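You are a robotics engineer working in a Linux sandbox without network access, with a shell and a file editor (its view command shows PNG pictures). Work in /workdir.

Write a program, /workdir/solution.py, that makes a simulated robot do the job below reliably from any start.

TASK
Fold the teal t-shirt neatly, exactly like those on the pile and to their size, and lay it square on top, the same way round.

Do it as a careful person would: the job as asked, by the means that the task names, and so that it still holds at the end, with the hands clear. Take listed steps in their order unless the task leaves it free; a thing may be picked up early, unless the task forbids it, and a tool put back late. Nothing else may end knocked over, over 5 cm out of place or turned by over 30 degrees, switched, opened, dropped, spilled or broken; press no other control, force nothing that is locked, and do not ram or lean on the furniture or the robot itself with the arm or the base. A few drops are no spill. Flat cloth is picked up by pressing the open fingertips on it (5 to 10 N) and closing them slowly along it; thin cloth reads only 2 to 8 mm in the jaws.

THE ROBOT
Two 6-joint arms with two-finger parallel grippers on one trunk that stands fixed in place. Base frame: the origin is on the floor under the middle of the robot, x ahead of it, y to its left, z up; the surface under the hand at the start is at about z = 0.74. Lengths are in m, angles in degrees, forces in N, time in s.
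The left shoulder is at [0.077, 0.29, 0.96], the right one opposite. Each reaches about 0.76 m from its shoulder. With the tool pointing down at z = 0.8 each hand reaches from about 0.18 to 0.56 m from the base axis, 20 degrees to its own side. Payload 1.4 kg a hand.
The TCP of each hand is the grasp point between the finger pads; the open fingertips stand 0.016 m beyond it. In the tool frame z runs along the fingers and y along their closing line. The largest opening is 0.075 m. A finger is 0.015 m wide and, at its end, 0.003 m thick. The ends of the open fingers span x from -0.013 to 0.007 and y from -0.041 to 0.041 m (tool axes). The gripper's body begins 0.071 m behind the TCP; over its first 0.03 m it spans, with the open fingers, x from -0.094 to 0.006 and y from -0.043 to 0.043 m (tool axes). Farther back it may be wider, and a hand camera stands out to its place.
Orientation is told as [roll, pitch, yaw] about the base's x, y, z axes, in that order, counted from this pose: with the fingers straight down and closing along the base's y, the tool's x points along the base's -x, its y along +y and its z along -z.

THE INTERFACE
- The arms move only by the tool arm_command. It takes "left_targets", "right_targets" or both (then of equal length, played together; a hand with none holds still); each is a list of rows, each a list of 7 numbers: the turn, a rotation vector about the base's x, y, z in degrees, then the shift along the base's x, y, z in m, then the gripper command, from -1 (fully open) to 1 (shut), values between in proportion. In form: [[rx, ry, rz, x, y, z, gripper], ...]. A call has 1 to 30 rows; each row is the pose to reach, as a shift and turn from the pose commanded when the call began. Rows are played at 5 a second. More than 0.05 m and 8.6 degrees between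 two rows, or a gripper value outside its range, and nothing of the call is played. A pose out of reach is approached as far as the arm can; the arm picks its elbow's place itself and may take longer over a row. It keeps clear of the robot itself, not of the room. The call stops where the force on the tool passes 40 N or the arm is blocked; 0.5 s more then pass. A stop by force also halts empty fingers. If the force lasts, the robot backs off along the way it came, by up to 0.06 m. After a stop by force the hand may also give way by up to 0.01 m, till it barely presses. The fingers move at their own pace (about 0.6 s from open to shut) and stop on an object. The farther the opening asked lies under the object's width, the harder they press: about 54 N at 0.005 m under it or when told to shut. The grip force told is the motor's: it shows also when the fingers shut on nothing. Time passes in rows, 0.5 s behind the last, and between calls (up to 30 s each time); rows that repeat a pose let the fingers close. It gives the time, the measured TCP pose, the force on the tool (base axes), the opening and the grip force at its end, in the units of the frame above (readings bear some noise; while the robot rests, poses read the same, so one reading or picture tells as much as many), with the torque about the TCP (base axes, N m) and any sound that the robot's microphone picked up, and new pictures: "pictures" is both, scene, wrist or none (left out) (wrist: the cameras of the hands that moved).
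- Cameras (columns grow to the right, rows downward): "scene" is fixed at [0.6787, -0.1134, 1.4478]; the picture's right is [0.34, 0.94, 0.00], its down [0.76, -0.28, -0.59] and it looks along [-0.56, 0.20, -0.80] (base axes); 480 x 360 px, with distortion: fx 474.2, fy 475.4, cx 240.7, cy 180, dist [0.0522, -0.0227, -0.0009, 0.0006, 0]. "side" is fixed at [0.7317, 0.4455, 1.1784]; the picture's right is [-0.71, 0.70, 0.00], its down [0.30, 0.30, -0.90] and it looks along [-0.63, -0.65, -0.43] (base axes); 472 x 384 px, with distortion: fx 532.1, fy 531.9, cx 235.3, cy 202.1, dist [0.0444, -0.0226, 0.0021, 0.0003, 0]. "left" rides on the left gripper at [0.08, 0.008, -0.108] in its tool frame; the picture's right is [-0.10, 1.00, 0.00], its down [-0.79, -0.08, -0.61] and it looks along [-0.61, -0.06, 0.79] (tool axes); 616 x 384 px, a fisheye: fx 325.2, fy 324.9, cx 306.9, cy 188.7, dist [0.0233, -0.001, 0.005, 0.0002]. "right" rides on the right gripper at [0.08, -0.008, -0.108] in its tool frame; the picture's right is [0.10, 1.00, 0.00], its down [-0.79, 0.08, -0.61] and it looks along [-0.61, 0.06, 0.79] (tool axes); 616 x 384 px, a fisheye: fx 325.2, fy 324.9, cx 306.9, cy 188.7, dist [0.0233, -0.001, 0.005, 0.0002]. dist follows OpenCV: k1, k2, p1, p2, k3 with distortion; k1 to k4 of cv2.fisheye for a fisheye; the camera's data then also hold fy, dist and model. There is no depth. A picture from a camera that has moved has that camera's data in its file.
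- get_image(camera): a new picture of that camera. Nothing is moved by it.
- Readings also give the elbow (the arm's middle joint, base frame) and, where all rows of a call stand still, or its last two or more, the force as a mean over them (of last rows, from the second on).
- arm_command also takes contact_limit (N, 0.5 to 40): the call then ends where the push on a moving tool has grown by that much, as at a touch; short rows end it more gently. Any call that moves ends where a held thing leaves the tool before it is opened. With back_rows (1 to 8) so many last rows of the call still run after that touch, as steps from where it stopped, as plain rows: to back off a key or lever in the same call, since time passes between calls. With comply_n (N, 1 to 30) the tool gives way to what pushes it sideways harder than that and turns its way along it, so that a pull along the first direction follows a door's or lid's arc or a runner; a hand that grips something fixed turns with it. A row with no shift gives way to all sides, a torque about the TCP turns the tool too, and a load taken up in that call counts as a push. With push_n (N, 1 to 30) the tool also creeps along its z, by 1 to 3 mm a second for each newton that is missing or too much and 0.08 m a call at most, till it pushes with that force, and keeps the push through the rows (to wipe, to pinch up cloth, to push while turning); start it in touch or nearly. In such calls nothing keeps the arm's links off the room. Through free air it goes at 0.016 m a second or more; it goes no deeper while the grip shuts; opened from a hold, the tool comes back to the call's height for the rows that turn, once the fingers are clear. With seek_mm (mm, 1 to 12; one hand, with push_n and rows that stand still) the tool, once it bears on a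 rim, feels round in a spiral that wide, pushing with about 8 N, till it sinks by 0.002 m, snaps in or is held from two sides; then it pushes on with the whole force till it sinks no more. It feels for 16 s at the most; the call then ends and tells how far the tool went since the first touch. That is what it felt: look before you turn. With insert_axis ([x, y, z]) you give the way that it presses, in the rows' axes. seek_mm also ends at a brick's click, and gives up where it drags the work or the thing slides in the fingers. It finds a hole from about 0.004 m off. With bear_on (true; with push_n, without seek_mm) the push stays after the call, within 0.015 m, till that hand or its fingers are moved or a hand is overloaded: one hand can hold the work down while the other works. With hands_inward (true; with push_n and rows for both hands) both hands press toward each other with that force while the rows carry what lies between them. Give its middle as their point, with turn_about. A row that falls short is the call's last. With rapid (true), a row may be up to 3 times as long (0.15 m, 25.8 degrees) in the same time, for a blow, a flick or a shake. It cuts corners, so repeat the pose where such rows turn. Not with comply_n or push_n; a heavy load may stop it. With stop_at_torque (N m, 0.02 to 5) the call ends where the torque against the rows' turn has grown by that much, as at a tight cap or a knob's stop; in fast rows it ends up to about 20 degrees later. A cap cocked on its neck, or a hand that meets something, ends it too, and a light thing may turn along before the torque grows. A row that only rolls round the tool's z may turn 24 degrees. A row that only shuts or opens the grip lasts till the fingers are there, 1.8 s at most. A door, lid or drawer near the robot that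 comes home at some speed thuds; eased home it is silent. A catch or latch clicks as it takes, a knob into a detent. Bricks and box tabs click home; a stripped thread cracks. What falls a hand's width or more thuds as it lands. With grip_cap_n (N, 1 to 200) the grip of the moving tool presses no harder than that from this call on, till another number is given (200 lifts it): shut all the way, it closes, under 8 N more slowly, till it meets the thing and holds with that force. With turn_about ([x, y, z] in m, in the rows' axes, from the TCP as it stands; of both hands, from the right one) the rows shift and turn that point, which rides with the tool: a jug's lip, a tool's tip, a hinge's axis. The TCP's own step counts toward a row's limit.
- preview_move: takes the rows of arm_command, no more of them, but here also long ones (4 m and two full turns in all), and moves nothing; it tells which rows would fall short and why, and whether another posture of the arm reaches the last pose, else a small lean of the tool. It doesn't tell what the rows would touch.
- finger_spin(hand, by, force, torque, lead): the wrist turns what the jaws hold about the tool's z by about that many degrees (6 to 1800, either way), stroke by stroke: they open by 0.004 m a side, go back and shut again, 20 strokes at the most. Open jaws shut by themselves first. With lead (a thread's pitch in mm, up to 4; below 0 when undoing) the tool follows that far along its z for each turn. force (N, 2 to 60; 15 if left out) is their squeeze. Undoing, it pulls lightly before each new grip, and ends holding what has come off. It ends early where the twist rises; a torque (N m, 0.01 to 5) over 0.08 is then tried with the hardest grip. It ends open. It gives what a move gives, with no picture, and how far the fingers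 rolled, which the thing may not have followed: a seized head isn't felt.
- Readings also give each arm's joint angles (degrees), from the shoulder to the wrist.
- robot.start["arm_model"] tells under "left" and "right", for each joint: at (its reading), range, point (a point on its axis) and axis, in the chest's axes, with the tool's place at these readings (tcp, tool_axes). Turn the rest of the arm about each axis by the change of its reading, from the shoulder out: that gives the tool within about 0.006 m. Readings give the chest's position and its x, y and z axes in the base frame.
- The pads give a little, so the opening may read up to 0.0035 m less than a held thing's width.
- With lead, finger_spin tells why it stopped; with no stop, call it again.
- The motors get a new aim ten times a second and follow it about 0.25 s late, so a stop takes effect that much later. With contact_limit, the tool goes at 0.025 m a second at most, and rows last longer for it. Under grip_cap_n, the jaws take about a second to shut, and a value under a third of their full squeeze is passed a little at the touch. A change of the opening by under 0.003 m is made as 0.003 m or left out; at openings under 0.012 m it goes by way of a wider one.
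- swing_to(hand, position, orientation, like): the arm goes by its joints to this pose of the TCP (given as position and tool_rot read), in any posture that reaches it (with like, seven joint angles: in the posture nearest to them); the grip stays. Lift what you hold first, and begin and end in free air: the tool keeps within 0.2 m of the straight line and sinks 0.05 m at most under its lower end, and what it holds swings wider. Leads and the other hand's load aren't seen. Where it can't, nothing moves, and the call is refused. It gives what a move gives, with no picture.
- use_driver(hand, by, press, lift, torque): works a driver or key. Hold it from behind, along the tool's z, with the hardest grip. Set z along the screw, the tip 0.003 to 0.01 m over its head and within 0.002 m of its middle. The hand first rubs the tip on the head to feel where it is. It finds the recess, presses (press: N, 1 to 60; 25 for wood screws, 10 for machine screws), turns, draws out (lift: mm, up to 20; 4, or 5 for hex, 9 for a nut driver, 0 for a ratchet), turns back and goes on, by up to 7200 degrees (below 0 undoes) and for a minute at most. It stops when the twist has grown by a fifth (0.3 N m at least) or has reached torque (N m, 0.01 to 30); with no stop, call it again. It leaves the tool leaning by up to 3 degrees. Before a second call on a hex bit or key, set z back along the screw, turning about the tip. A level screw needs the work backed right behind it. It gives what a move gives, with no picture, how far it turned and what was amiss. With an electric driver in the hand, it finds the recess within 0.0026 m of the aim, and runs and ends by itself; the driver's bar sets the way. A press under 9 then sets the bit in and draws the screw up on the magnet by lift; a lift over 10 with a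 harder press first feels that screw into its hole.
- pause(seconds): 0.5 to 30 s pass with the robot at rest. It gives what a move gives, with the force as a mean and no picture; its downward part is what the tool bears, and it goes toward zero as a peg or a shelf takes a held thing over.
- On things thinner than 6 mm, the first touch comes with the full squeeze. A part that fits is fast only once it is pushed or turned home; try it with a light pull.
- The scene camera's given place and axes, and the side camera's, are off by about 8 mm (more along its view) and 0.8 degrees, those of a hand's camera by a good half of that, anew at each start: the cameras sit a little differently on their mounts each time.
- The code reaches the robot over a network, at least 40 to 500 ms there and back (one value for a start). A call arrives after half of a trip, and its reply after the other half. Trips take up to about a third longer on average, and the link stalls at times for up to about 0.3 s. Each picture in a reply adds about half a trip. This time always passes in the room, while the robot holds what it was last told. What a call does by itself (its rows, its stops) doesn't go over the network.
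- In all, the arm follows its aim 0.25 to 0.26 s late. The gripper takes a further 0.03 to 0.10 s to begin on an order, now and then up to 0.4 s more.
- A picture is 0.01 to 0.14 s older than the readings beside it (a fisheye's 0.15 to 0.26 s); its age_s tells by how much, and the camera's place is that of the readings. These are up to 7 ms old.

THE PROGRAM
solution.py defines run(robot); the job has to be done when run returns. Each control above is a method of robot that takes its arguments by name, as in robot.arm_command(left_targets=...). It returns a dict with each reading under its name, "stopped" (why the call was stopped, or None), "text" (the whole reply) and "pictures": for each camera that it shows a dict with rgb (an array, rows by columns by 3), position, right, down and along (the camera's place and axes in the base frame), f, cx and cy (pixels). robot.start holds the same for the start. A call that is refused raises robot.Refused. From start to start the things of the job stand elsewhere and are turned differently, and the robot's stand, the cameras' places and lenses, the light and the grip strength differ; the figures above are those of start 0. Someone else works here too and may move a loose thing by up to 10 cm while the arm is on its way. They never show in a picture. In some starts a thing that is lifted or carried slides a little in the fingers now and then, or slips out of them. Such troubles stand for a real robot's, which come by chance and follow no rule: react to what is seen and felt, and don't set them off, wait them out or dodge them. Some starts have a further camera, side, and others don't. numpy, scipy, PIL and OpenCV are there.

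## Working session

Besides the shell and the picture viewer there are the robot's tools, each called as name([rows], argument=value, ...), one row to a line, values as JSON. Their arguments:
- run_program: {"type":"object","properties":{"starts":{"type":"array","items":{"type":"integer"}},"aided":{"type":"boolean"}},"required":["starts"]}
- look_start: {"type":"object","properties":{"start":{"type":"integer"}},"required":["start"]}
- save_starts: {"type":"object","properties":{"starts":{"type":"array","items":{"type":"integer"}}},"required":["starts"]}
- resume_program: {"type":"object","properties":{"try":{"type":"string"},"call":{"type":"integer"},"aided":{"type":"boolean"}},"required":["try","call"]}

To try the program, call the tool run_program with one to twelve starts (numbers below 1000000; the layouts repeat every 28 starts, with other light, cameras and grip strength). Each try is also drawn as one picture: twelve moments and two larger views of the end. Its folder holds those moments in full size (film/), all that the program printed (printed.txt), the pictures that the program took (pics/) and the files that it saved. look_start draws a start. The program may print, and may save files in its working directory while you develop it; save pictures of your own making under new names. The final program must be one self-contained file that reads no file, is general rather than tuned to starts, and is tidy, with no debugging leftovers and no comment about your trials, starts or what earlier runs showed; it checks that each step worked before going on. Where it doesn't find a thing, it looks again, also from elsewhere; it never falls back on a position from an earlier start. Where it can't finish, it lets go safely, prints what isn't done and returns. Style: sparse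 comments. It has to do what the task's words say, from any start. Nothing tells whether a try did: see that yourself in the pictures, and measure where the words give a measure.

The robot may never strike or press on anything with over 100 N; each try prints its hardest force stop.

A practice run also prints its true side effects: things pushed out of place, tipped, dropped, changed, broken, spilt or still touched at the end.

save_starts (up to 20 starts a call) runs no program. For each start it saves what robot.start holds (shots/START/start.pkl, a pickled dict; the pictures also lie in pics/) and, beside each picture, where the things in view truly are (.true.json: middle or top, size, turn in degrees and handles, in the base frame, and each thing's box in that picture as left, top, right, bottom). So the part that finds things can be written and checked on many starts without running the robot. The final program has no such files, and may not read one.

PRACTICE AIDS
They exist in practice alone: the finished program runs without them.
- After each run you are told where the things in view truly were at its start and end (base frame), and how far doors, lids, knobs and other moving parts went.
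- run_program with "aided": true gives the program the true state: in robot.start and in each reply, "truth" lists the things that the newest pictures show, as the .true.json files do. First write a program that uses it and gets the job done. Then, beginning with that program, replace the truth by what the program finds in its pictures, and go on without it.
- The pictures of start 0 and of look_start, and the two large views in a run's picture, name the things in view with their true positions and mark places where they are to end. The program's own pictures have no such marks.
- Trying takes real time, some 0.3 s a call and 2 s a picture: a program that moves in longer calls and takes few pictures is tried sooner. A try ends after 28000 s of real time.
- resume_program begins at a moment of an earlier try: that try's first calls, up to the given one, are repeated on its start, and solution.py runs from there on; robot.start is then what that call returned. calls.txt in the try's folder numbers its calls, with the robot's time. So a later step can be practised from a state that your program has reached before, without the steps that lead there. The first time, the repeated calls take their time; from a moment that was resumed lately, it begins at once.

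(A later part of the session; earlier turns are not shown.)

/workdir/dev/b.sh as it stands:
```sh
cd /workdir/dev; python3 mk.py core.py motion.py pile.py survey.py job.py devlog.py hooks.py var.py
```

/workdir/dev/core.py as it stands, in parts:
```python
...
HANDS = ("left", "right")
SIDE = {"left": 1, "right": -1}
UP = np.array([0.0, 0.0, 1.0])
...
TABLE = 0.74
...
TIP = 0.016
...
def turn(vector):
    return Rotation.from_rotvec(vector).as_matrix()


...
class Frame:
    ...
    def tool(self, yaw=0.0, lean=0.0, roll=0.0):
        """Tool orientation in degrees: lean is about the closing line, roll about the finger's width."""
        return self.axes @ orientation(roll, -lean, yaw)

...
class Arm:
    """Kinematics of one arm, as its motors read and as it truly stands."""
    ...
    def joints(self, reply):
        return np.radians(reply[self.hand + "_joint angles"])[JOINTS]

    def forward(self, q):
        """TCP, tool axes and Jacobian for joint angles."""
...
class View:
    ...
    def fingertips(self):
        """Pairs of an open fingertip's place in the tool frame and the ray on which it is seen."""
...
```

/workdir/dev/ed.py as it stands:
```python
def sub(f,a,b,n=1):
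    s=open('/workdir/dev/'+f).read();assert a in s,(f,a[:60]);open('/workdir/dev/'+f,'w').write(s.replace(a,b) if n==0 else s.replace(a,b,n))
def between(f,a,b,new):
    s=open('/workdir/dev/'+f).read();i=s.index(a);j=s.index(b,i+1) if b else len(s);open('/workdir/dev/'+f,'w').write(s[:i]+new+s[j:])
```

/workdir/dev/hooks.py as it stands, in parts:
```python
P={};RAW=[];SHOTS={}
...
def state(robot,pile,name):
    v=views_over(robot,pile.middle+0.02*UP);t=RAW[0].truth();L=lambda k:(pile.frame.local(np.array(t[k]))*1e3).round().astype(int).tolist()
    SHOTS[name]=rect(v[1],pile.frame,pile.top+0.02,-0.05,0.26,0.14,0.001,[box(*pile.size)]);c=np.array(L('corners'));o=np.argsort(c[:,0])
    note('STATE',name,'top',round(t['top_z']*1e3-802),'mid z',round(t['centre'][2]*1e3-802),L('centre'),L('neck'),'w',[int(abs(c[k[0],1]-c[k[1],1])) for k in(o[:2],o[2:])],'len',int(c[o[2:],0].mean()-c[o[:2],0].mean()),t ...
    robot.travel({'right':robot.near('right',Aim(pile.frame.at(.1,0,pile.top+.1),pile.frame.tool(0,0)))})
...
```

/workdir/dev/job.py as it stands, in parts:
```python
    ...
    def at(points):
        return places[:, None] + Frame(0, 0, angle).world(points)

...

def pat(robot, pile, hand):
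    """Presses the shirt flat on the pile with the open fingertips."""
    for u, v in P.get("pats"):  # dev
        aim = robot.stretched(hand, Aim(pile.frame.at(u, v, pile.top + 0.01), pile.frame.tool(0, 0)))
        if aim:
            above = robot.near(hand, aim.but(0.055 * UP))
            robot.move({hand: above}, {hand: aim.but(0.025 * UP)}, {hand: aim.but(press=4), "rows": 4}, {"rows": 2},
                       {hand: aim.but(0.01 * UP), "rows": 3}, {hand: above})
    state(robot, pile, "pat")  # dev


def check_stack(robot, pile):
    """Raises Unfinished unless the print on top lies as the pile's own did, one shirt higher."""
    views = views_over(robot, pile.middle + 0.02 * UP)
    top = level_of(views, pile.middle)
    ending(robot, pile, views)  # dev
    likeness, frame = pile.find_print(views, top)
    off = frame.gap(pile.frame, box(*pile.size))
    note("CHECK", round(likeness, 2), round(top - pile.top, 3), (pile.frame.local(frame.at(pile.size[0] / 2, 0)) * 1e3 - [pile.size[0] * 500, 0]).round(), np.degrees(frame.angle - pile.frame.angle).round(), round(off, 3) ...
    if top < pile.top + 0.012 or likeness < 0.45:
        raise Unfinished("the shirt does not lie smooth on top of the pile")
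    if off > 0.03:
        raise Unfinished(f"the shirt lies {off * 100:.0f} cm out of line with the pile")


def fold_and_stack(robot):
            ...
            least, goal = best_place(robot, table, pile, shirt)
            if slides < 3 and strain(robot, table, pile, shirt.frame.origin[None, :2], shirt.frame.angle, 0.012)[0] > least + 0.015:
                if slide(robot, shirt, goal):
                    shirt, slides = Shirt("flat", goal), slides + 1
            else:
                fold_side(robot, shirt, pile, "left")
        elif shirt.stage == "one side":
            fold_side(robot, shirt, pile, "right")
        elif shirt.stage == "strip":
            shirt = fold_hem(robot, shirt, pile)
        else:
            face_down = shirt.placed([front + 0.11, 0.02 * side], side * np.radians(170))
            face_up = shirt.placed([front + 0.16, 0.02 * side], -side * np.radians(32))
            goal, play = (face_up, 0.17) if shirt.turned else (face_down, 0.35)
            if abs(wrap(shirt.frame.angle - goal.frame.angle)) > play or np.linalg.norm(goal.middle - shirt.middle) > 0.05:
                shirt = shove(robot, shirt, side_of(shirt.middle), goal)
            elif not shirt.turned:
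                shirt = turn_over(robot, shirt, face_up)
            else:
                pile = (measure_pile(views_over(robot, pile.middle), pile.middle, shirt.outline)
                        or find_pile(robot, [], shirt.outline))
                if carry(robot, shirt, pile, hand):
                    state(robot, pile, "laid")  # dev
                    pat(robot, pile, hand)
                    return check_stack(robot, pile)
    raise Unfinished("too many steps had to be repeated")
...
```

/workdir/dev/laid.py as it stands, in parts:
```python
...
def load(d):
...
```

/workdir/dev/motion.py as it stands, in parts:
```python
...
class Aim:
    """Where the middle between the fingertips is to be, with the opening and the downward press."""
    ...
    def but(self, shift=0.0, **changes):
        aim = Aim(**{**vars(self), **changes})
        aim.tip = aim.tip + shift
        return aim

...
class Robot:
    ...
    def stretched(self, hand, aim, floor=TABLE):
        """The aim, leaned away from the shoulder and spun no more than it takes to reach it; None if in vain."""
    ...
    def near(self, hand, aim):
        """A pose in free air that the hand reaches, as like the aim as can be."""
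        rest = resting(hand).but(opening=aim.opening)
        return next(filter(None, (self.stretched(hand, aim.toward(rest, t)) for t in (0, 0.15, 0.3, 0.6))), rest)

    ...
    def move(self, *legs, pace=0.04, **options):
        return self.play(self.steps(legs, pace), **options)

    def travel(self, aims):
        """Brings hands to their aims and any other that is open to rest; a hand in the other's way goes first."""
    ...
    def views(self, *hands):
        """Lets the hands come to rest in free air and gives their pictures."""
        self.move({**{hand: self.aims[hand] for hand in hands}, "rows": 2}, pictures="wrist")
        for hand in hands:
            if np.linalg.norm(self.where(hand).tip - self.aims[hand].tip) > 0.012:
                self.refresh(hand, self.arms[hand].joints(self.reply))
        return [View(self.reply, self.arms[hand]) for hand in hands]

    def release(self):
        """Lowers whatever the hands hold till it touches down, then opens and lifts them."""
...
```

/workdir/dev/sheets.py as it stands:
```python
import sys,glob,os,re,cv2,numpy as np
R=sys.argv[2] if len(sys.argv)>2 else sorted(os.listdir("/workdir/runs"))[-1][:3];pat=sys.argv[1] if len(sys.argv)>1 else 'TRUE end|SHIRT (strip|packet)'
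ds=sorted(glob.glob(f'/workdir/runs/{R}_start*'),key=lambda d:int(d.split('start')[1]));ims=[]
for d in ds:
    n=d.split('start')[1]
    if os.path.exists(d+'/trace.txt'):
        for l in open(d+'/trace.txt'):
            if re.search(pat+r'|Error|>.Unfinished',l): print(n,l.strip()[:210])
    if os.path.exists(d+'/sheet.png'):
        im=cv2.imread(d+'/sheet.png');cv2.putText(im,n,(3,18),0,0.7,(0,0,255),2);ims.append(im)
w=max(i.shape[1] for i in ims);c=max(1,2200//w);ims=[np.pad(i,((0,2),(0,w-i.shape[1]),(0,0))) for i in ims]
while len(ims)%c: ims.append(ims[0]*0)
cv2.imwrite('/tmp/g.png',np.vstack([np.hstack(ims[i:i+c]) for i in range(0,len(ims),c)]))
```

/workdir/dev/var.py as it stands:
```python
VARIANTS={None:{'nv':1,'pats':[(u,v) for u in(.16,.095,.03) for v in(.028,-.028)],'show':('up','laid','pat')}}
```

```bash
cd /workdir/dev && cat > acc2.py <<'E'
import pickle,sys,glob,re
exec(open('/workdir/dev/core.py').read())
np.set_printoptions(suppress=True,linewidth=200,precision=0)
D=[]
for R_ in sys.argv[1:]:
  for d in sorted(glob.glob(f'/workdir/runs/{R_}_start*'),key=lambda d:int(d.split('start')[1])):
    L=pickle.load(open(d+'/log.pkl','rb'));st=L[0][2];E=dict(pickle.load(open(d+'/errors.pkl','rb')));out=[]
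    for h in HANDS:
        arm=Arm(st,h);p,R=arm.forward(arm.joints(st))[:2];c,C=p,R
        for i,(n,kw,r) in enumerate(L):
            if h+'_targets' in kw:
                t=np.array(kw[h+'_targets'][-1]);T=turn(np.radians(t[:3]));p=p+t[3:6];R=T@R;c=c+t[3:6];C=T@C
                q=arm.joints(r);m,M=arm.forward(q)[:2]
                if r['stopped'] or 'out of reach' in r['text']: p,R,c,C=m,M,m,M;out.append('%s%d:fail'%(h[0],i))
                elif r.get('pictures'):
                    dev=m+TIP*M[:,2]-p-TIP*R[:,2];D.append([*dev*1e3,*(m-c)*1e3,*np.degrees(q),np.degrees(E[h][3]),h=='left'])
                    if np.linalg.norm(dev)>.012: p,R=m,M;out.append('%s%d:%s q4=%d'%(h[0],i,(p-c)*1e3,np.degrees(q[3])))
    print(d.split('runs/')[1],np.degrees([E[h][3] for h in HANDS]),' '.join(out))
D=np.array(D);np.set_printoptions(precision=1)
for a,b in((-90,40),(40,70),(70,78),(78,81),(81,84),(84,90)):
    k=(D[:,9]>a)&(D[:,9]<=b);print(a,b,k.sum(),D[k,3:6].mean(0),D[k,3:6].std(0),np.linalg.norm(D[k,3:6],axis=1).max().round())
E
python3 acc2.py 045 047
```

```text
045_start1 [-2.  1.] 
045_start2 [-3.  1.] 
045_start3 [-0. -1.] 
045_start4 [ 3. -2.] 
045_start8 [ 3. -2.] 
045_start11 [ 1. -0.] 
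045_start15 [-1.  0.] 
045_start16 [ 2. -3.] 
045_start18 [-2. -1.] 
045_start21 [-3.  1.] 
045_start22 [-0. -1.] 
045_start25 [-1. -1.] 
047_start0 [-2.  0.] 
047_start2 [-6.  1.] 
047_start3 [-1. -1.] 
047_start8 [ 3. -2.] 
047_start9 [3. 1.] 
047_start11 [ 1. -0.] 
047_start13 [0. 3.] r83:[16. -2. -3.] q4=82 r85:[ 1.  0. -4.] q4=79 r102:[17. -4.  4.] q4=82 r103:fail r112:fail r114:fail r117:fail r119:fail r121:fail
047_start15 [-1.  0.] 
047_start18 [-2. -1.] 
047_start19 [1. 1.] 
047_start22 [-0. -0.] 
047_start25 [-1. -1.] 
-90 40 143 [0.9 0.3 1.6] [1.1 1.4 3.7] 9.0
40 70 301 [0.4 0.  1. ] [1.8 1.4 4.3] 10.0
70 78 28 [-0.2 -0.1  2.5] [1.2 1.1 3.3] 8.0
78 81 137 [ 0.2  0.2 -1. ] [1.5 1.3 2.7] 8.0
81 84 320 [-0.2  0.1 -0.6] [2.  1.1 2.8] 18.0
84 90 164 [-0.2  0.1  0.1] [1.3 1.1 2.6] 7.0
```

```bash
cd /workdir/dev && cat > /tmp/e.py <<'E'
from ed import *
f='job.py'
sub('motion.py','self.aims[hand].tip) > 0.012:','self.aims[hand].tip) > 0.025:')
between(f,'def pat(','def check_stack(','''def pat(robot, hand, frame, spots, level, yaw=0):
    """Presses the cloth flat at each spot with the open fingertips."""
    aims = (robot.stretched(hand, Aim(frame.at(u, v, level + 0.01), frame.tool(yaw, 0))) for u, v in spots)
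    for i, aim in enumerate(filter(None, aims)):
        above = robot.near(hand, aim.but(0.055 * UP))
        if i == 0:
            robot.travel({hand: above})
        if not robot.move({hand: above}, {hand: aim.but(0.025 * UP)}, {hand: aim.but(press=4), "rows": 4}, {"rows": 2},
                          {hand: aim.but(0.01 * UP), "rows": 3}, {hand: above}):
            return robot.release()


''')
sub(f,'''                    pat(robot, pile, hand)
''','''                    pat(robot, hand, pile.frame, itertools.product((0.16, 0.095, 0.03), (0.028, -0.028)), pile.top)
                    state(robot, pile, "pat")  # dev
                    pat(robot, hand, pile.frame, itertools.product((0.185, 0.13, 0.065, 0.018), (0.04, -0.04)), pile.top)  # dev
                    state(robot, pile, "pat2")  # dev
''')
sub(f,'''        elif shirt.stage == "strip":
''','''        elif shirt.stage == "strip":
            if P.pop("pat1", 0):  # dev
                for h, s in SIDE.items():  # dev
                    pat(robot, h, shirt.frame, itertools.product((0.07, 0.11, 0.21, 0.25, 0.35), [s * (shirt.sizes[1] - 0.016)]), TABLE - 0.006, 90 * s)  # dev
                continue  # dev
''')
sub(f,'''            elif not shirt.turned:
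''','''            elif P.pop("pat2", 0):  # dev
                pat(robot, hand, shirt.frame, itertools.product((0.385, 0.32, shirt.sizes[0] + 0.025), (0.03, -0.03)), TABLE, 180)  # dev
            elif not shirt.turned:
''')
open('var.py','w').write("VARIANTS={None:{'nv':1,'pat1':1,'pat2':1,'show':('packet','up','pat2')}}\n")
E
PYTHONPATH=. python3 /tmp/e.py; ./b.sh
```

```text
46 keys
```

run_program(starts=[3,8,11,19,13,25,18,15,0,9,22,2], aided=true)

```text
start 3: the program ran to its end; ended at 455 s after 159 calls; force stops 0; side effects: none; picture: runs/048_start3/film.png
truly, at the start (base frame, m): teal t-shirt middle [0.432, 0.071, 0.742], its own corners (two of the hem, then the upper outer ends) [[0.187, -0.075, 0.742], [0.215, 0.257, 0.742], [0.568, 0.313, 0.743], [0.525, -0.19, 0.743]], the middle of its top edge [0.634, 0.054, 0.742], 100% lying open; folded teal t-shirt middle [0.345, -0.4, 0.792], turned -115.0 degrees; folded teal t-shirt middle [0.351, -0.403, 0.771], turned -114.0 degrees; folded teal t-shirt middle [0.348, -0.394, 0.75], turned -117.0 degrees
truly, at the end (base frame, m): teal t-shirt middle [0.329, -0.393, 0.815], its own corners (two of the hem, then the upper outer ends) [[0.43, -0.391, 0.81], [0.375, -0.421, 0.805], [0.397, -0.389, 0.82], [0.34, -0.46, 0.813]], the middle of its top edge [0.438, -0.449, 0.804], 29% lying open; folded teal t-shirt middle [0.345, -0.4, 0.792], turned -115.0 degrees; folded teal t-shirt middle [0.351, -0.403, 0.771], turned -114.0 degrees; folded teal t-shirt middle [0.348, -0.394, 0.75], turned -117.0 degrees

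start 8: the program ran to its end; ended at 492 s after 168 calls; force stops 0; side effects: none; picture: runs/048_start8/film.png
truly, at the start (base frame, m): teal t-shirt middle [0.537, 0.097, 0.742], its own corners (two of the hem, then the upper outer ends) [[0.326, -0.095, 0.742], [0.288, 0.236, 0.742], [0.623, 0.36, 0.743], [0.68, -0.141, 0.743]], the middle of its top edge [0.739, 0.12, 0.742], 100% lying open; folded teal t-shirt middle [0.505, -0.303, 0.792], turned -98.0 degrees; folded teal t-shirt middle [0.515, -0.312, 0.771], turned -97.0 degrees; folded teal t-shirt middle [0.509, -0.308, 0.75], turned -100.0 degrees
truly, at the end (base frame, m): teal t-shirt middle [0.496, -0.302, 0.815], its own corners (two of the hem, then the upper outer ends) [[0.608, -0.311, 0.82], [0.602, -0.337, 0.815], [0.544, -0.292, 0.816], [0.527, -0.367, 0.815]], the middle of its top edge [0.601, -0.316, 0.823], 25% lying open; folded teal t-shirt middle [0.505, -0.303, 0.792], turned -98.0 degrees; folded teal t-shirt middle [0.515, -0.312, 0.771], turned -97.0 degrees; folded teal t-shirt middle [0.509, -0.308, 0.75], turned -100.0 degrees

start 11: the program ran to its end; ended at 477 s after 168 calls; force stops 0; side effects: none; picture: runs/048_start11/film.png
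truly, at the start (base frame, m): teal t-shirt middle [0.457, 0.138, 0.742], its own corners (two of the hem, then the upper outer ends) [[0.275, -0.081, 0.742], [0.191, 0.241, 0.742], [0.504, 0.412, 0.743], [0.632, -0.077, 0.743]], the middle of its top edge [0.653, 0.19, 0.742], 100% lying open; folded teal t-shirt middle [0.4, -0.312, 0.792], turned -107.0 degrees; folded teal t-shirt middle [0.408, -0.32, 0.771], turned -106.0 degrees; folded teal t-shirt middle [0.404, -0.312, 0.75], turned -108.0 degrees
truly, at the end (base frame, m): teal t-shirt middle [0.391, -0.311, 0.816], its own corners (two of the hem, then the upper outer ends) [[0.485, -0.305, 0.812], [0.459, -0.36, 0.808], [0.45, -0.296, 0.826], [0.444, -0.356, 0.819]], the middle of its top edge [0.491, -0.353, 0.811], 28% lying open; folded teal t-shirt middle [0.4, -0.312, 0.792], turned -107.0 degrees; folded teal t-shirt middle [0.408, -0.32, 0.771], turned -106.0 degrees; folded teal t-shirt middle [0.404, -0.312, 0.75], turned -108.0 degrees

start 19: the program ran to its end; ended at 516 s after 159 calls; force stops 0; side effects: none; picture: runs/048_start19/film.png
truly, at the start (base frame, m): teal t-shirt middle [0.486, -0.007, 0.742], its own corners (two of the hem, then the upper outer ends) [[0.239, -0.149, 0.742], [0.273, 0.182, 0.742], [0.626, 0.233, 0.743], [0.575, -0.27, 0.743]], the middle of its top edge [0.688, -0.027, 0.742], 100% lying open; folded teal t-shirt middle [0.295, -0.397, 0.792], turned -90.0 degrees; folded teal t-shirt middle [0.308, -0.398, 0.771], turned -89.0 degrees; folded teal t-shirt middle [0.3, -0.395, 0.75], turned -91.0 degrees
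truly, at the end (base frame, m): teal t-shirt middle [0.28, -0.394, 0.815], its own corners (two of the hem, then the upper outer ends) [[0.379, -0.36, 0.809], [0.388, -0.394, 0.813], [0.32, -0.36, 0.82], [0.321, -0.462, 0.809]], the middle of its top edge [0.385, -0.397, 0.816], 25% lying open; folded teal t-shirt middle [0.295, -0.397, 0.792], turned -90.0 degrees; folded teal t-shirt middle [0.308, -0.398, 0.771], turned -89.0 degrees; folded teal t-shirt middle [0.3, -0.395, 0.75], turned -91.0 degrees

start 13: the program ran to its end; ended at 474 s after 159 calls; force stops 0; side effects: none; picture: runs/048_start13/film.png
truly, at the start (base frame, m): teal t-shirt middle [0.474, 0.005, 0.742], its own corners (two of the hem, then the upper outer ends) [[0.231, -0.144, 0.742], [0.255, 0.188, 0.742], [0.607, 0.249, 0.743], [0.57, -0.255, 0.743]], the middle of its top edge [0.676, -0.009, 0.742], 100% lying open; folded teal t-shirt middle [0.479, -0.452, 0.792], turned -64.0 degrees; folded teal t-shirt middle [0.489, -0.453, 0.771], turned -63.0 degrees; folded teal t-shirt middle [0.481, -0.451, 0.75], turned -65.0 degrees
truly, at the end (base frame, m): teal t-shirt middle [0.475, -0.448, 0.814], its own corners (two of the hem, then the upper outer ends) [[0.55, -0.396, 0.808], [0.6, -0.443, 0.806], [0.505, -0.413, 0.818], [0.551, -0.473, 0.813]], the middle of its top edge [0.572, -0.405, 0.806], 26% lying open; folded teal t-shirt middle [0.479, -0.452, 0.792], turned -64.0 degrees; folded teal t-shirt middle [0.489, -0.453, 0.771], turned -63.0 degrees; folded teal t-shirt middle [0.481, -0.451, 0.75], turned -65.0 degrees

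start 25: the program ran to its end; ended at 494 s after 159 calls; force stops 0; side effects: none; picture: runs/048_start25/film.png
truly, at the start (base frame, m): teal t-shirt middle [0.423, -0.094, 0.742], its own corners (two of the hem, then the upper outer ends) [[0.223, -0.298, 0.742], [0.167, 0.031, 0.742], [0.493, 0.174, 0.743], [0.579, -0.323, 0.743]], the middle of its top edge [0.623, -0.06, 0.742], 100% lying open; folded teal t-shirt middle [0.469, -0.533, 0.792], turned -109.0 degrees; folded teal t-shirt middle [0.477, -0.54, 0.771], turned -107.0 degrees; folded teal t-shirt middle [0.472, -0.531, 0.75], turned -110.0 degrees
truly, at the end (base frame, m): teal t-shirt middle [0.472, -0.525, 0.814], its own corners (two of the hem, then the upper outer ends) [[0.55, -0.535, 0.815], [0.563, -0.577, 0.811], [0.541, -0.499, 0.816], [0.519, -0.587, 0.815]], the middle of its top edge [0.578, -0.561, 0.801], 28% lying open; folded teal t-shirt middle [0.468, -0.533, 0.792], turned -108.0 degrees; folded teal t-shirt middle [0.477, -0.54, 0.771], turned -107.0 degrees; folded teal t-shirt middle [0.472, -0.531, 0.75], turned -110.0 degrees

start 18: the program ran to its end; ended at 485 s after 152 calls; force stops 0; side effects: none; picture: runs/048_start18/film.png
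truly, at the start (base frame, m): teal t-shirt middle [0.487, 0.001, 0.742], its own corners (two of the hem, then the upper outer ends) [[0.307, -0.22, 0.742], [0.22, 0.101, 0.742], [0.532, 0.275, 0.743], [0.664, -0.212, 0.743]], the middle of its top edge [0.683, 0.055, 0.742], 100% lying open; folded teal t-shirt middle [0.435, -0.43, 0.792], turned -65.0 degrees; folded teal t-shirt middle [0.445, -0.432, 0.771], turned -64.0 degrees; folded teal t-shirt middle [0.437, -0.429, 0.75], turned -67.0 degrees
truly, at the end (base frame, m): teal t-shirt middle [0.416, -0.432, 0.815], its own corners (two of the hem, then the upper outer ends) [[0.485, -0.381, 0.806], [0.497, -0.44, 0.805], [0.448, -0.368, 0.819], [0.49, -0.441, 0.808]], the middle of its top edge [0.525, -0.387, 0.804], 28% lying open; folded teal t-shirt middle [0.435, -0.43, 0.792], turned -65.0 degrees; folded teal t-shirt middle [0.445, -0.432, 0.771], turned -64.0 degrees; folded teal t-shirt middle [0.437, -0.429, 0.75], turned -67.0 degrees

start 15: the program ran to its end; ended at 462 s after 153 calls; force stops 0; side effects: none; picture: runs/048_start15/film.png
truly, at the start (base frame, m): teal t-shirt middle [0.476, 0.078, 0.742], its own corners (two of the hem, then the upper outer ends) [[0.213, -0.033, 0.742], [0.288, 0.292, 0.742], [0.645, 0.298, 0.743], [0.531, -0.194, 0.743]], the middle of its top edge [0.674, 0.032, 0.742], 100% lying open; folded teal t-shirt middle [0.399, -0.346, 0.792], turned -87.0 degrees; folded teal t-shirt middle [0.412, -0.344, 0.771], turned -86.0 degrees; folded teal t-shirt middle [0.406, -0.341, 0.75], turned -88.0 degrees
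truly, at the end (base frame, m): teal t-shirt middle [0.391, -0.351, 0.814], its own corners (two of the hem, then the upper outer ends) [[0.49, -0.352, 0.814], [0.506, -0.36, 0.807], [0.433, -0.32, 0.815], [0.437, -0.402, 0.815]], the middle of its top edge [0.497, -0.336, 0.814], 26% lying open; folded teal t-shirt middle [0.399, -0.346, 0.792], turned -87.0 degrees; folded teal t-shirt middle [0.412, -0.344, 0.771], turned -86.0 degrees; folded teal t-shirt middle [0.406, -0.341, 0.75], turned -88.0 degrees

start 0: the program ran to its end; ended at 504 s after 167 calls; force stops 0; side effects: none; picture: runs/048_start0/film.png
truly, at the start (base frame, m): teal t-shirt middle [0.448, 0.027, 0.742], its own corners (two of the hem, then the upper outer ends) [[0.228, -0.154, 0.742], [0.206, 0.178, 0.742], [0.545, 0.287, 0.743], [0.58, -0.217, 0.743]], the middle of its top edge [0.65, 0.041, 0.742], 100% lying open; folded teal t-shirt middle [0.368, -0.428, 0.792], turned -64.0 degrees; folded teal t-shirt middle [0.378, -0.43, 0.771], turned -63.0 degrees; folded teal t-shirt middle [0.37, -0.428, 0.75], turned -66.0 degrees
truly, at the end (base frame, m): teal t-shirt middle [0.353, -0.434, 0.815], its own corners (two of the hem, then the upper outer ends) [[0.405, -0.39, 0.806], [0.455, -0.412, 0.811], [0.386, -0.394, 0.824], [0.425, -0.474, 0.813]], the middle of its top edge [0.455, -0.386, 0.804], 26% lying open; folded teal t-shirt middle [0.368, -0.428, 0.792], turned -64.0 degrees; folded teal t-shirt middle [0.378, -0.43, 0.771], turned -63.0 degrees; folded teal t-shirt middle [0.37, -0.428, 0.75], turned -66.0 degrees

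start 9: the program ran to its end; ended at 539 s after 168 calls; force stops 0; side effects: none; picture: runs/048_start9/film.png
truly, at the start (base frame, m): teal t-shirt middle [0.464, 0.131, 0.742], its own corners (two of the hem, then the upper outer ends) [[0.25, -0.057, 0.742], [0.218, 0.275, 0.742], [0.554, 0.394, 0.743], [0.603, -0.109, 0.743]], the middle of its top edge [0.666, 0.151, 0.742], 100% lying open; folded teal t-shirt middle [0.523, -0.334, 0.792], turned -98.0 degrees; folded teal t-shirt middle [0.533, -0.343, 0.771], turned -97.0 degrees; folded teal t-shirt middle [0.527, -0.338, 0.75], turned -100.0 degrees
truly, at the end (base frame, m): teal t-shirt middle [0.513, -0.334, 0.815], its own corners (two of the hem, then the upper outer ends) [[0.621, -0.339, 0.813], [0.594, -0.358, 0.813], [0.57, -0.313, 0.817], [0.549, -0.397, 0.811]], the middle of its top edge [0.612, -0.373, 0.823], 24% lying open; folded teal t-shirt middle [0.523, -0.334, 0.792], turned -98.0 degrees; folded teal t-shirt middle [0.533, -0.343, 0.771], turned -97.0 degrees; folded teal t-shirt middle [0.527, -0.338, 0.75], turned -100.0 degrees

start 22: the program ran to its end; ended at 456 s after 160 calls; force stops 0; side effects: none; picture: runs/048_start22/film.png
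truly, at the start (base frame, m): teal t-shirt middle [0.519, 0.052, 0.742], its own corners (two of the hem, then the upper outer ends) [[0.304, -0.134, 0.742], [0.274, 0.197, 0.742], [0.609, 0.313, 0.743], [0.656, -0.189, 0.743]], the middle of its top edge [0.721, 0.071, 0.742], 100% lying open; folded teal t-shirt middle [0.488, -0.308, 0.792], turned -85.0 degrees; folded teal t-shirt middle [0.5, -0.304, 0.771], turned -84.0 degrees; folded teal t-shirt middle [0.494, -0.301, 0.75], turned -87.0 degrees
truly, at the end (base frame, m): teal t-shirt middle [0.477, -0.307, 0.814], its own corners (two of the hem, then the upper outer ends) [[0.563, -0.289, 0.816], [0.586, -0.31, 0.814], [0.535, -0.263, 0.823], [0.524, -0.354, 0.811]], the middle of its top edge [0.581, -0.303, 0.815], 26% lying open; folded teal t-shirt middle [0.488, -0.308, 0.792], turned -85.0 degrees; folded teal t-shirt middle [0.5, -0.304, 0.771], turned -84.0 degrees; folded teal t-shirt middle [0.494, -0.301, 0.75], turned -87.0 degrees

start 2: the program ran to its end; ended at 499 s after 160 calls; force stops 0; side effects: none; picture: runs/048_start2/film.png
truly, at the start (base frame, m): teal t-shirt middle [0.555, 0.153, 0.742], its own corners (two of the hem, then the upper outer ends) [[0.351, -0.046, 0.742], [0.301, 0.283, 0.742], [0.631, 0.419, 0.743], [0.706, -0.08, 0.743]], the middle of its top edge [0.756, 0.183, 0.742], 100% lying open; folded teal t-shirt middle [0.562, -0.273, 0.792], turned -106.0 degrees; folded teal t-shirt middle [0.571, -0.281, 0.771], turned -105.0 degrees; folded teal t-shirt middle [0.566, -0.273, 0.75], turned -107.0 degrees
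truly, at the end (base frame, m): teal t-shirt middle [0.555, -0.276, 0.815], its own corners (two of the hem, then the upper outer ends) [[0.658, -0.294, 0.809], [0.643, -0.332, 0.807], [0.618, -0.26, 0.821], [0.574, -0.343, 0.811]], the middle of its top edge [0.662, -0.299, 0.81], 26% lying open; folded teal t-shirt middle [0.562, -0.273, 0.792], turned -106.0 degrees; folded teal t-shirt middle [0.571, -0.281, 0.771], turned -105.0 degrees; folded teal t-shirt middle [0.566, -0.273, 0.75], turned -107.0 degrees
```

```bash
cd /workdir/dev && python3 score.py; python3 wid.py; python3 wid.py 047 | tail -2; python3 sheets.py xxx; cat > hts.py <<'E'
import glob,re,sys,numpy as np
for R in sys.argv[1:]:
    A={}
    for d in sorted(glob.glob(f'/workdir/runs/{R}_start*'),key=lambda d:int(d.split('start')[1])):
        T=open(d+'/trace.txt').read();row={}
        for k,v in re.findall(r'TRUE (strip|packet|up) (\S+)',T): row.setdefault(k,float(v)*1e3-740);row[k+' last']=float(v)*1e3-740
        for k,a,b,c,e in re.findall(r'STATE (\w+) top (\d+) mid z (\d+) .* w \[(\d+), (\d+)\]',T): row[k]=[int(x) for x in(a,b,c,e)]
        for k,v in row.items(): A.setdefault(k,[]).append(v)
    print(R,*['%s %s±%s |'%(k,np.mean(v,0).round(1),np.std(v,0).round()) for k,v in A.items()])
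E
python3 hts.py 047 048
```

```text
   0 neck  97   0 hd   0 pr  -2 wid 155 177 over  -6  -6 fold -112 hem -12 th 35 dr -10. 2.0 off 0.006  
   2 neck 103   3 hd   0 pr   2 wid 157 181 over  -8   0 fold -106 hem  -5 th 35 dr -2. 0.1 off 0.01  
   3 neck 105  -5 hd  -3 pr   0 wid 163 182 over -14   6 fold -116 hem -32 th 33 dr -5. -1.0 off 0.01  
   8 neck  97   0 hd  -3 pr   2 wid 150 181 over  -8   0 fold -109 hem   6 th 31 dr -9. -0.1 off 0.011  
   9 neck  94 -26 hd  -5 pr  -4 wid 148 163 over -16   0 fold -114 hem   4 th 34 dr -7. -1.1 off 0.021  
  11 neck  99 -13 hd  -3 pr  -4 wid 157 200 over  -2  12 fold -111 hem -20 th 40 dr -4. -1.0 off 0.02  
  13 neck 104   1 hd   3 pr   0 wid 149 185 over   6 -10 fold -109 hem   9 th 31 dr -12. 4.7 off 0.004  
  15 neck  98   5 hd   4 pr   4 wid 159 169 over  -2  -8 fold -109 hem   8 th 30 dr -0. 0.8 off 0.015  
  18 neck 100   1 hd   1 pr  -2 wid 159 189 over   6  -6 fold -118 hem -34 th 33 dr -10. 2.0 off 0.008  
  19 neck  90   0 hd   3 pr   0 wid 145 188 over   6  -6 fold -117 hem   3 th 33 dr 1. 1.1 off 0.009  
  22 neck  93  -3 hd   0 pr   2 wid 152 197 over   0   8 fold -123 hem   4 th 33 dr 4. -1.1 off 0.012  
  25 neck 113   7 hd   2 pr   2 wid 156 193 over  10  -6 fold -112 hem  -9 th 28 dr -6. 2.8 off 0.018 [-1. -0.] 
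mean neck  99.4 -2.5 hd -0.1 pr  0.0 wid 154 183 over  -2  -1 fold -113 hem  -6 th 33
sd   neck   5.9  8.6 hd  2.7 pr  2.4 wid   5  10 over   8   6 fold    4 hem  14 th  2
   0 165 170 204 | 146 179 207 | 142 168 206 | 155 177 198
   2 164 172 202 | 157 161 205 | 143 171 206 | 156 181 200
   3 173 169 207 | 165 170 211 | 155 174 213 | 163 181 211
   8 165 168 194 | 153 166 196 | 144 168 190 | 149 181 192
   9 149 173 201 | 145 171 204 | 134 163 197 | 148 163 200
  11 164 181 210 | 158 185 203 | 142 187 204 | 157 199 200
  13 153 173 202 | 150 180 196 | 140 175 198 | 150 185 196
  15 167 181 196 | 155 174 193 | 153 176 192 | 159 171 199
  18 165 179 210 | 154 178 208 | 147 189 210 | 159 189 209
  19 150 171 191 | 148 168 198 | 131 170 198 | 145 188 194
  22 162 172 201 | 156 184 201 | 144 193 201 | 153 197 195
  25 166 180 209 | 156 189 209 | 152 189 203 | 158 193 205
mean 162 174 202 | 154 175 203 | 144 177 202 | 154 184 200
 std   7   4   6 |   5   8   6 |   7  10   7 |   5  10   6
mean 164 170 199 | 155 171 197 | 146 175 195 | 157 185 195
 std   6   8   7 |   7  14   6 |   6  12   6 |   7  12   4
047 strip 31.3±3.0 | strip last 31.3±3.0 | packet 47.2±3.0 | packet last 44.1±3.0 | up 41.5±2.0 | up last 41.5±2.0 | laid [ 39.1  15.4 154.2 182.7]±[ 4.  2.  7. 14.] | pat [ 33.8  12.9 156.7 184.6]±[ 2.  1.  7. 12.] |
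048 strip 31.1±2.0 | strip last 29.3±2.0 | packet 48.9±4.0 | packet last 39.9±3.0 | up 40.8±2.0 | up last 40.7±2.0 | laid [ 40.7  15.8 151.2 179.7]±[ 4.  1.  5. 11.] | pat [ 34.1  13.4 153.7 182.2]±[ 3.  1.  5. 10.] | pat2 [ 33.   12.8 154.2 183.6]±[ 3.  1.  5. 10.] |
```

View /tmp/g.png

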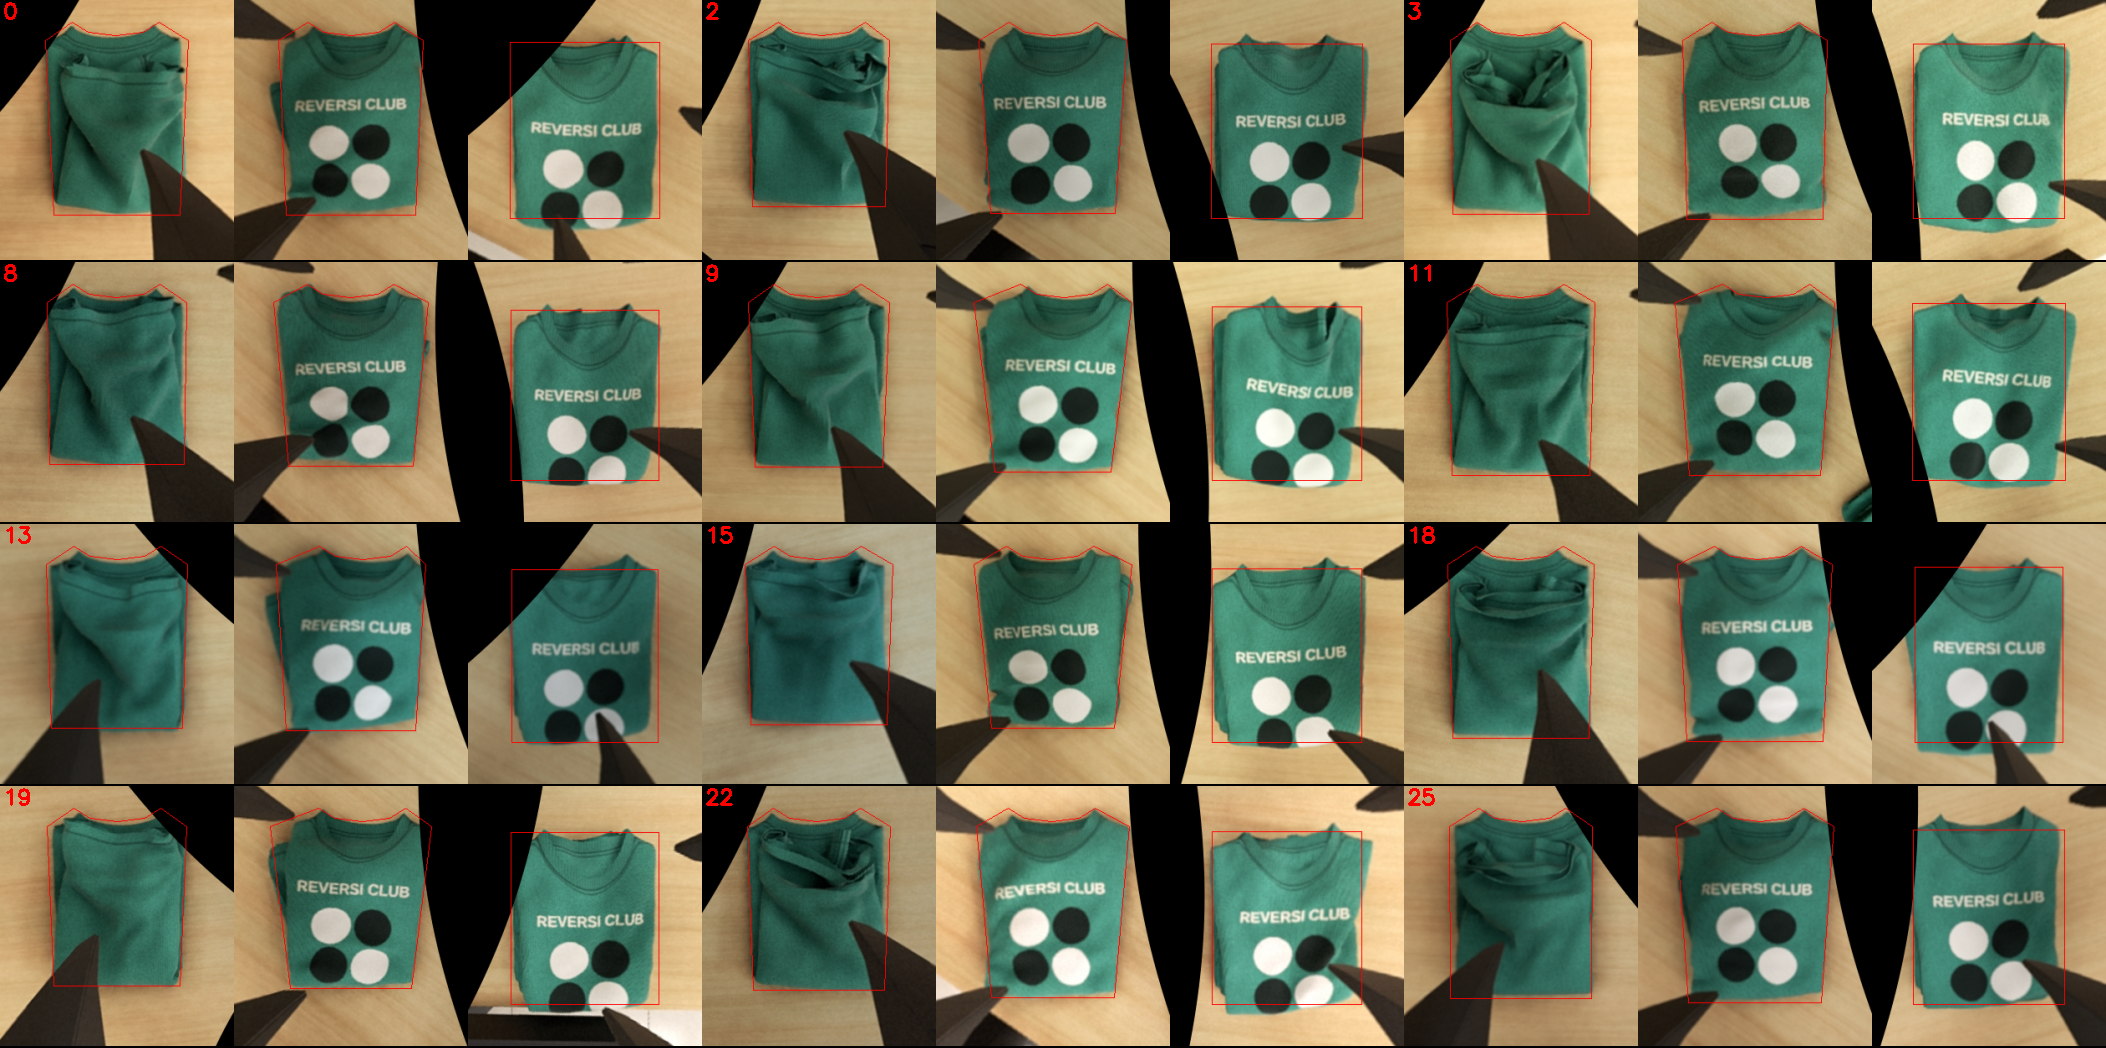

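```bash
cd /workdir/dev && python3 - <<'E'
import cv2,glob,numpy as np
rows=[]
for n in (9,19,3,22):
    d=f'/workdir/runs/048_start{n}/pics/';r=sorted(glob.glob(d+'*_right.png'));l=sorted(glob.glob(d+'*_left.png'))
    a=cv2.imread(r[-1])[:300,130:490];b=cv2.imread(r[-2])[:300,130:490];c=cv2.imread(l[-1])[::-1,::-1][84:,128:488]
    rows.append(cv2.resize(np.vstack([a,b,c]),None,fx=1.3,fy=1.3,interpolation=cv2.INTER_CUBIC))
cv2.imwrite('/tmp/a.png',np.hstack(rows))
E
```

```text
(no output)
```

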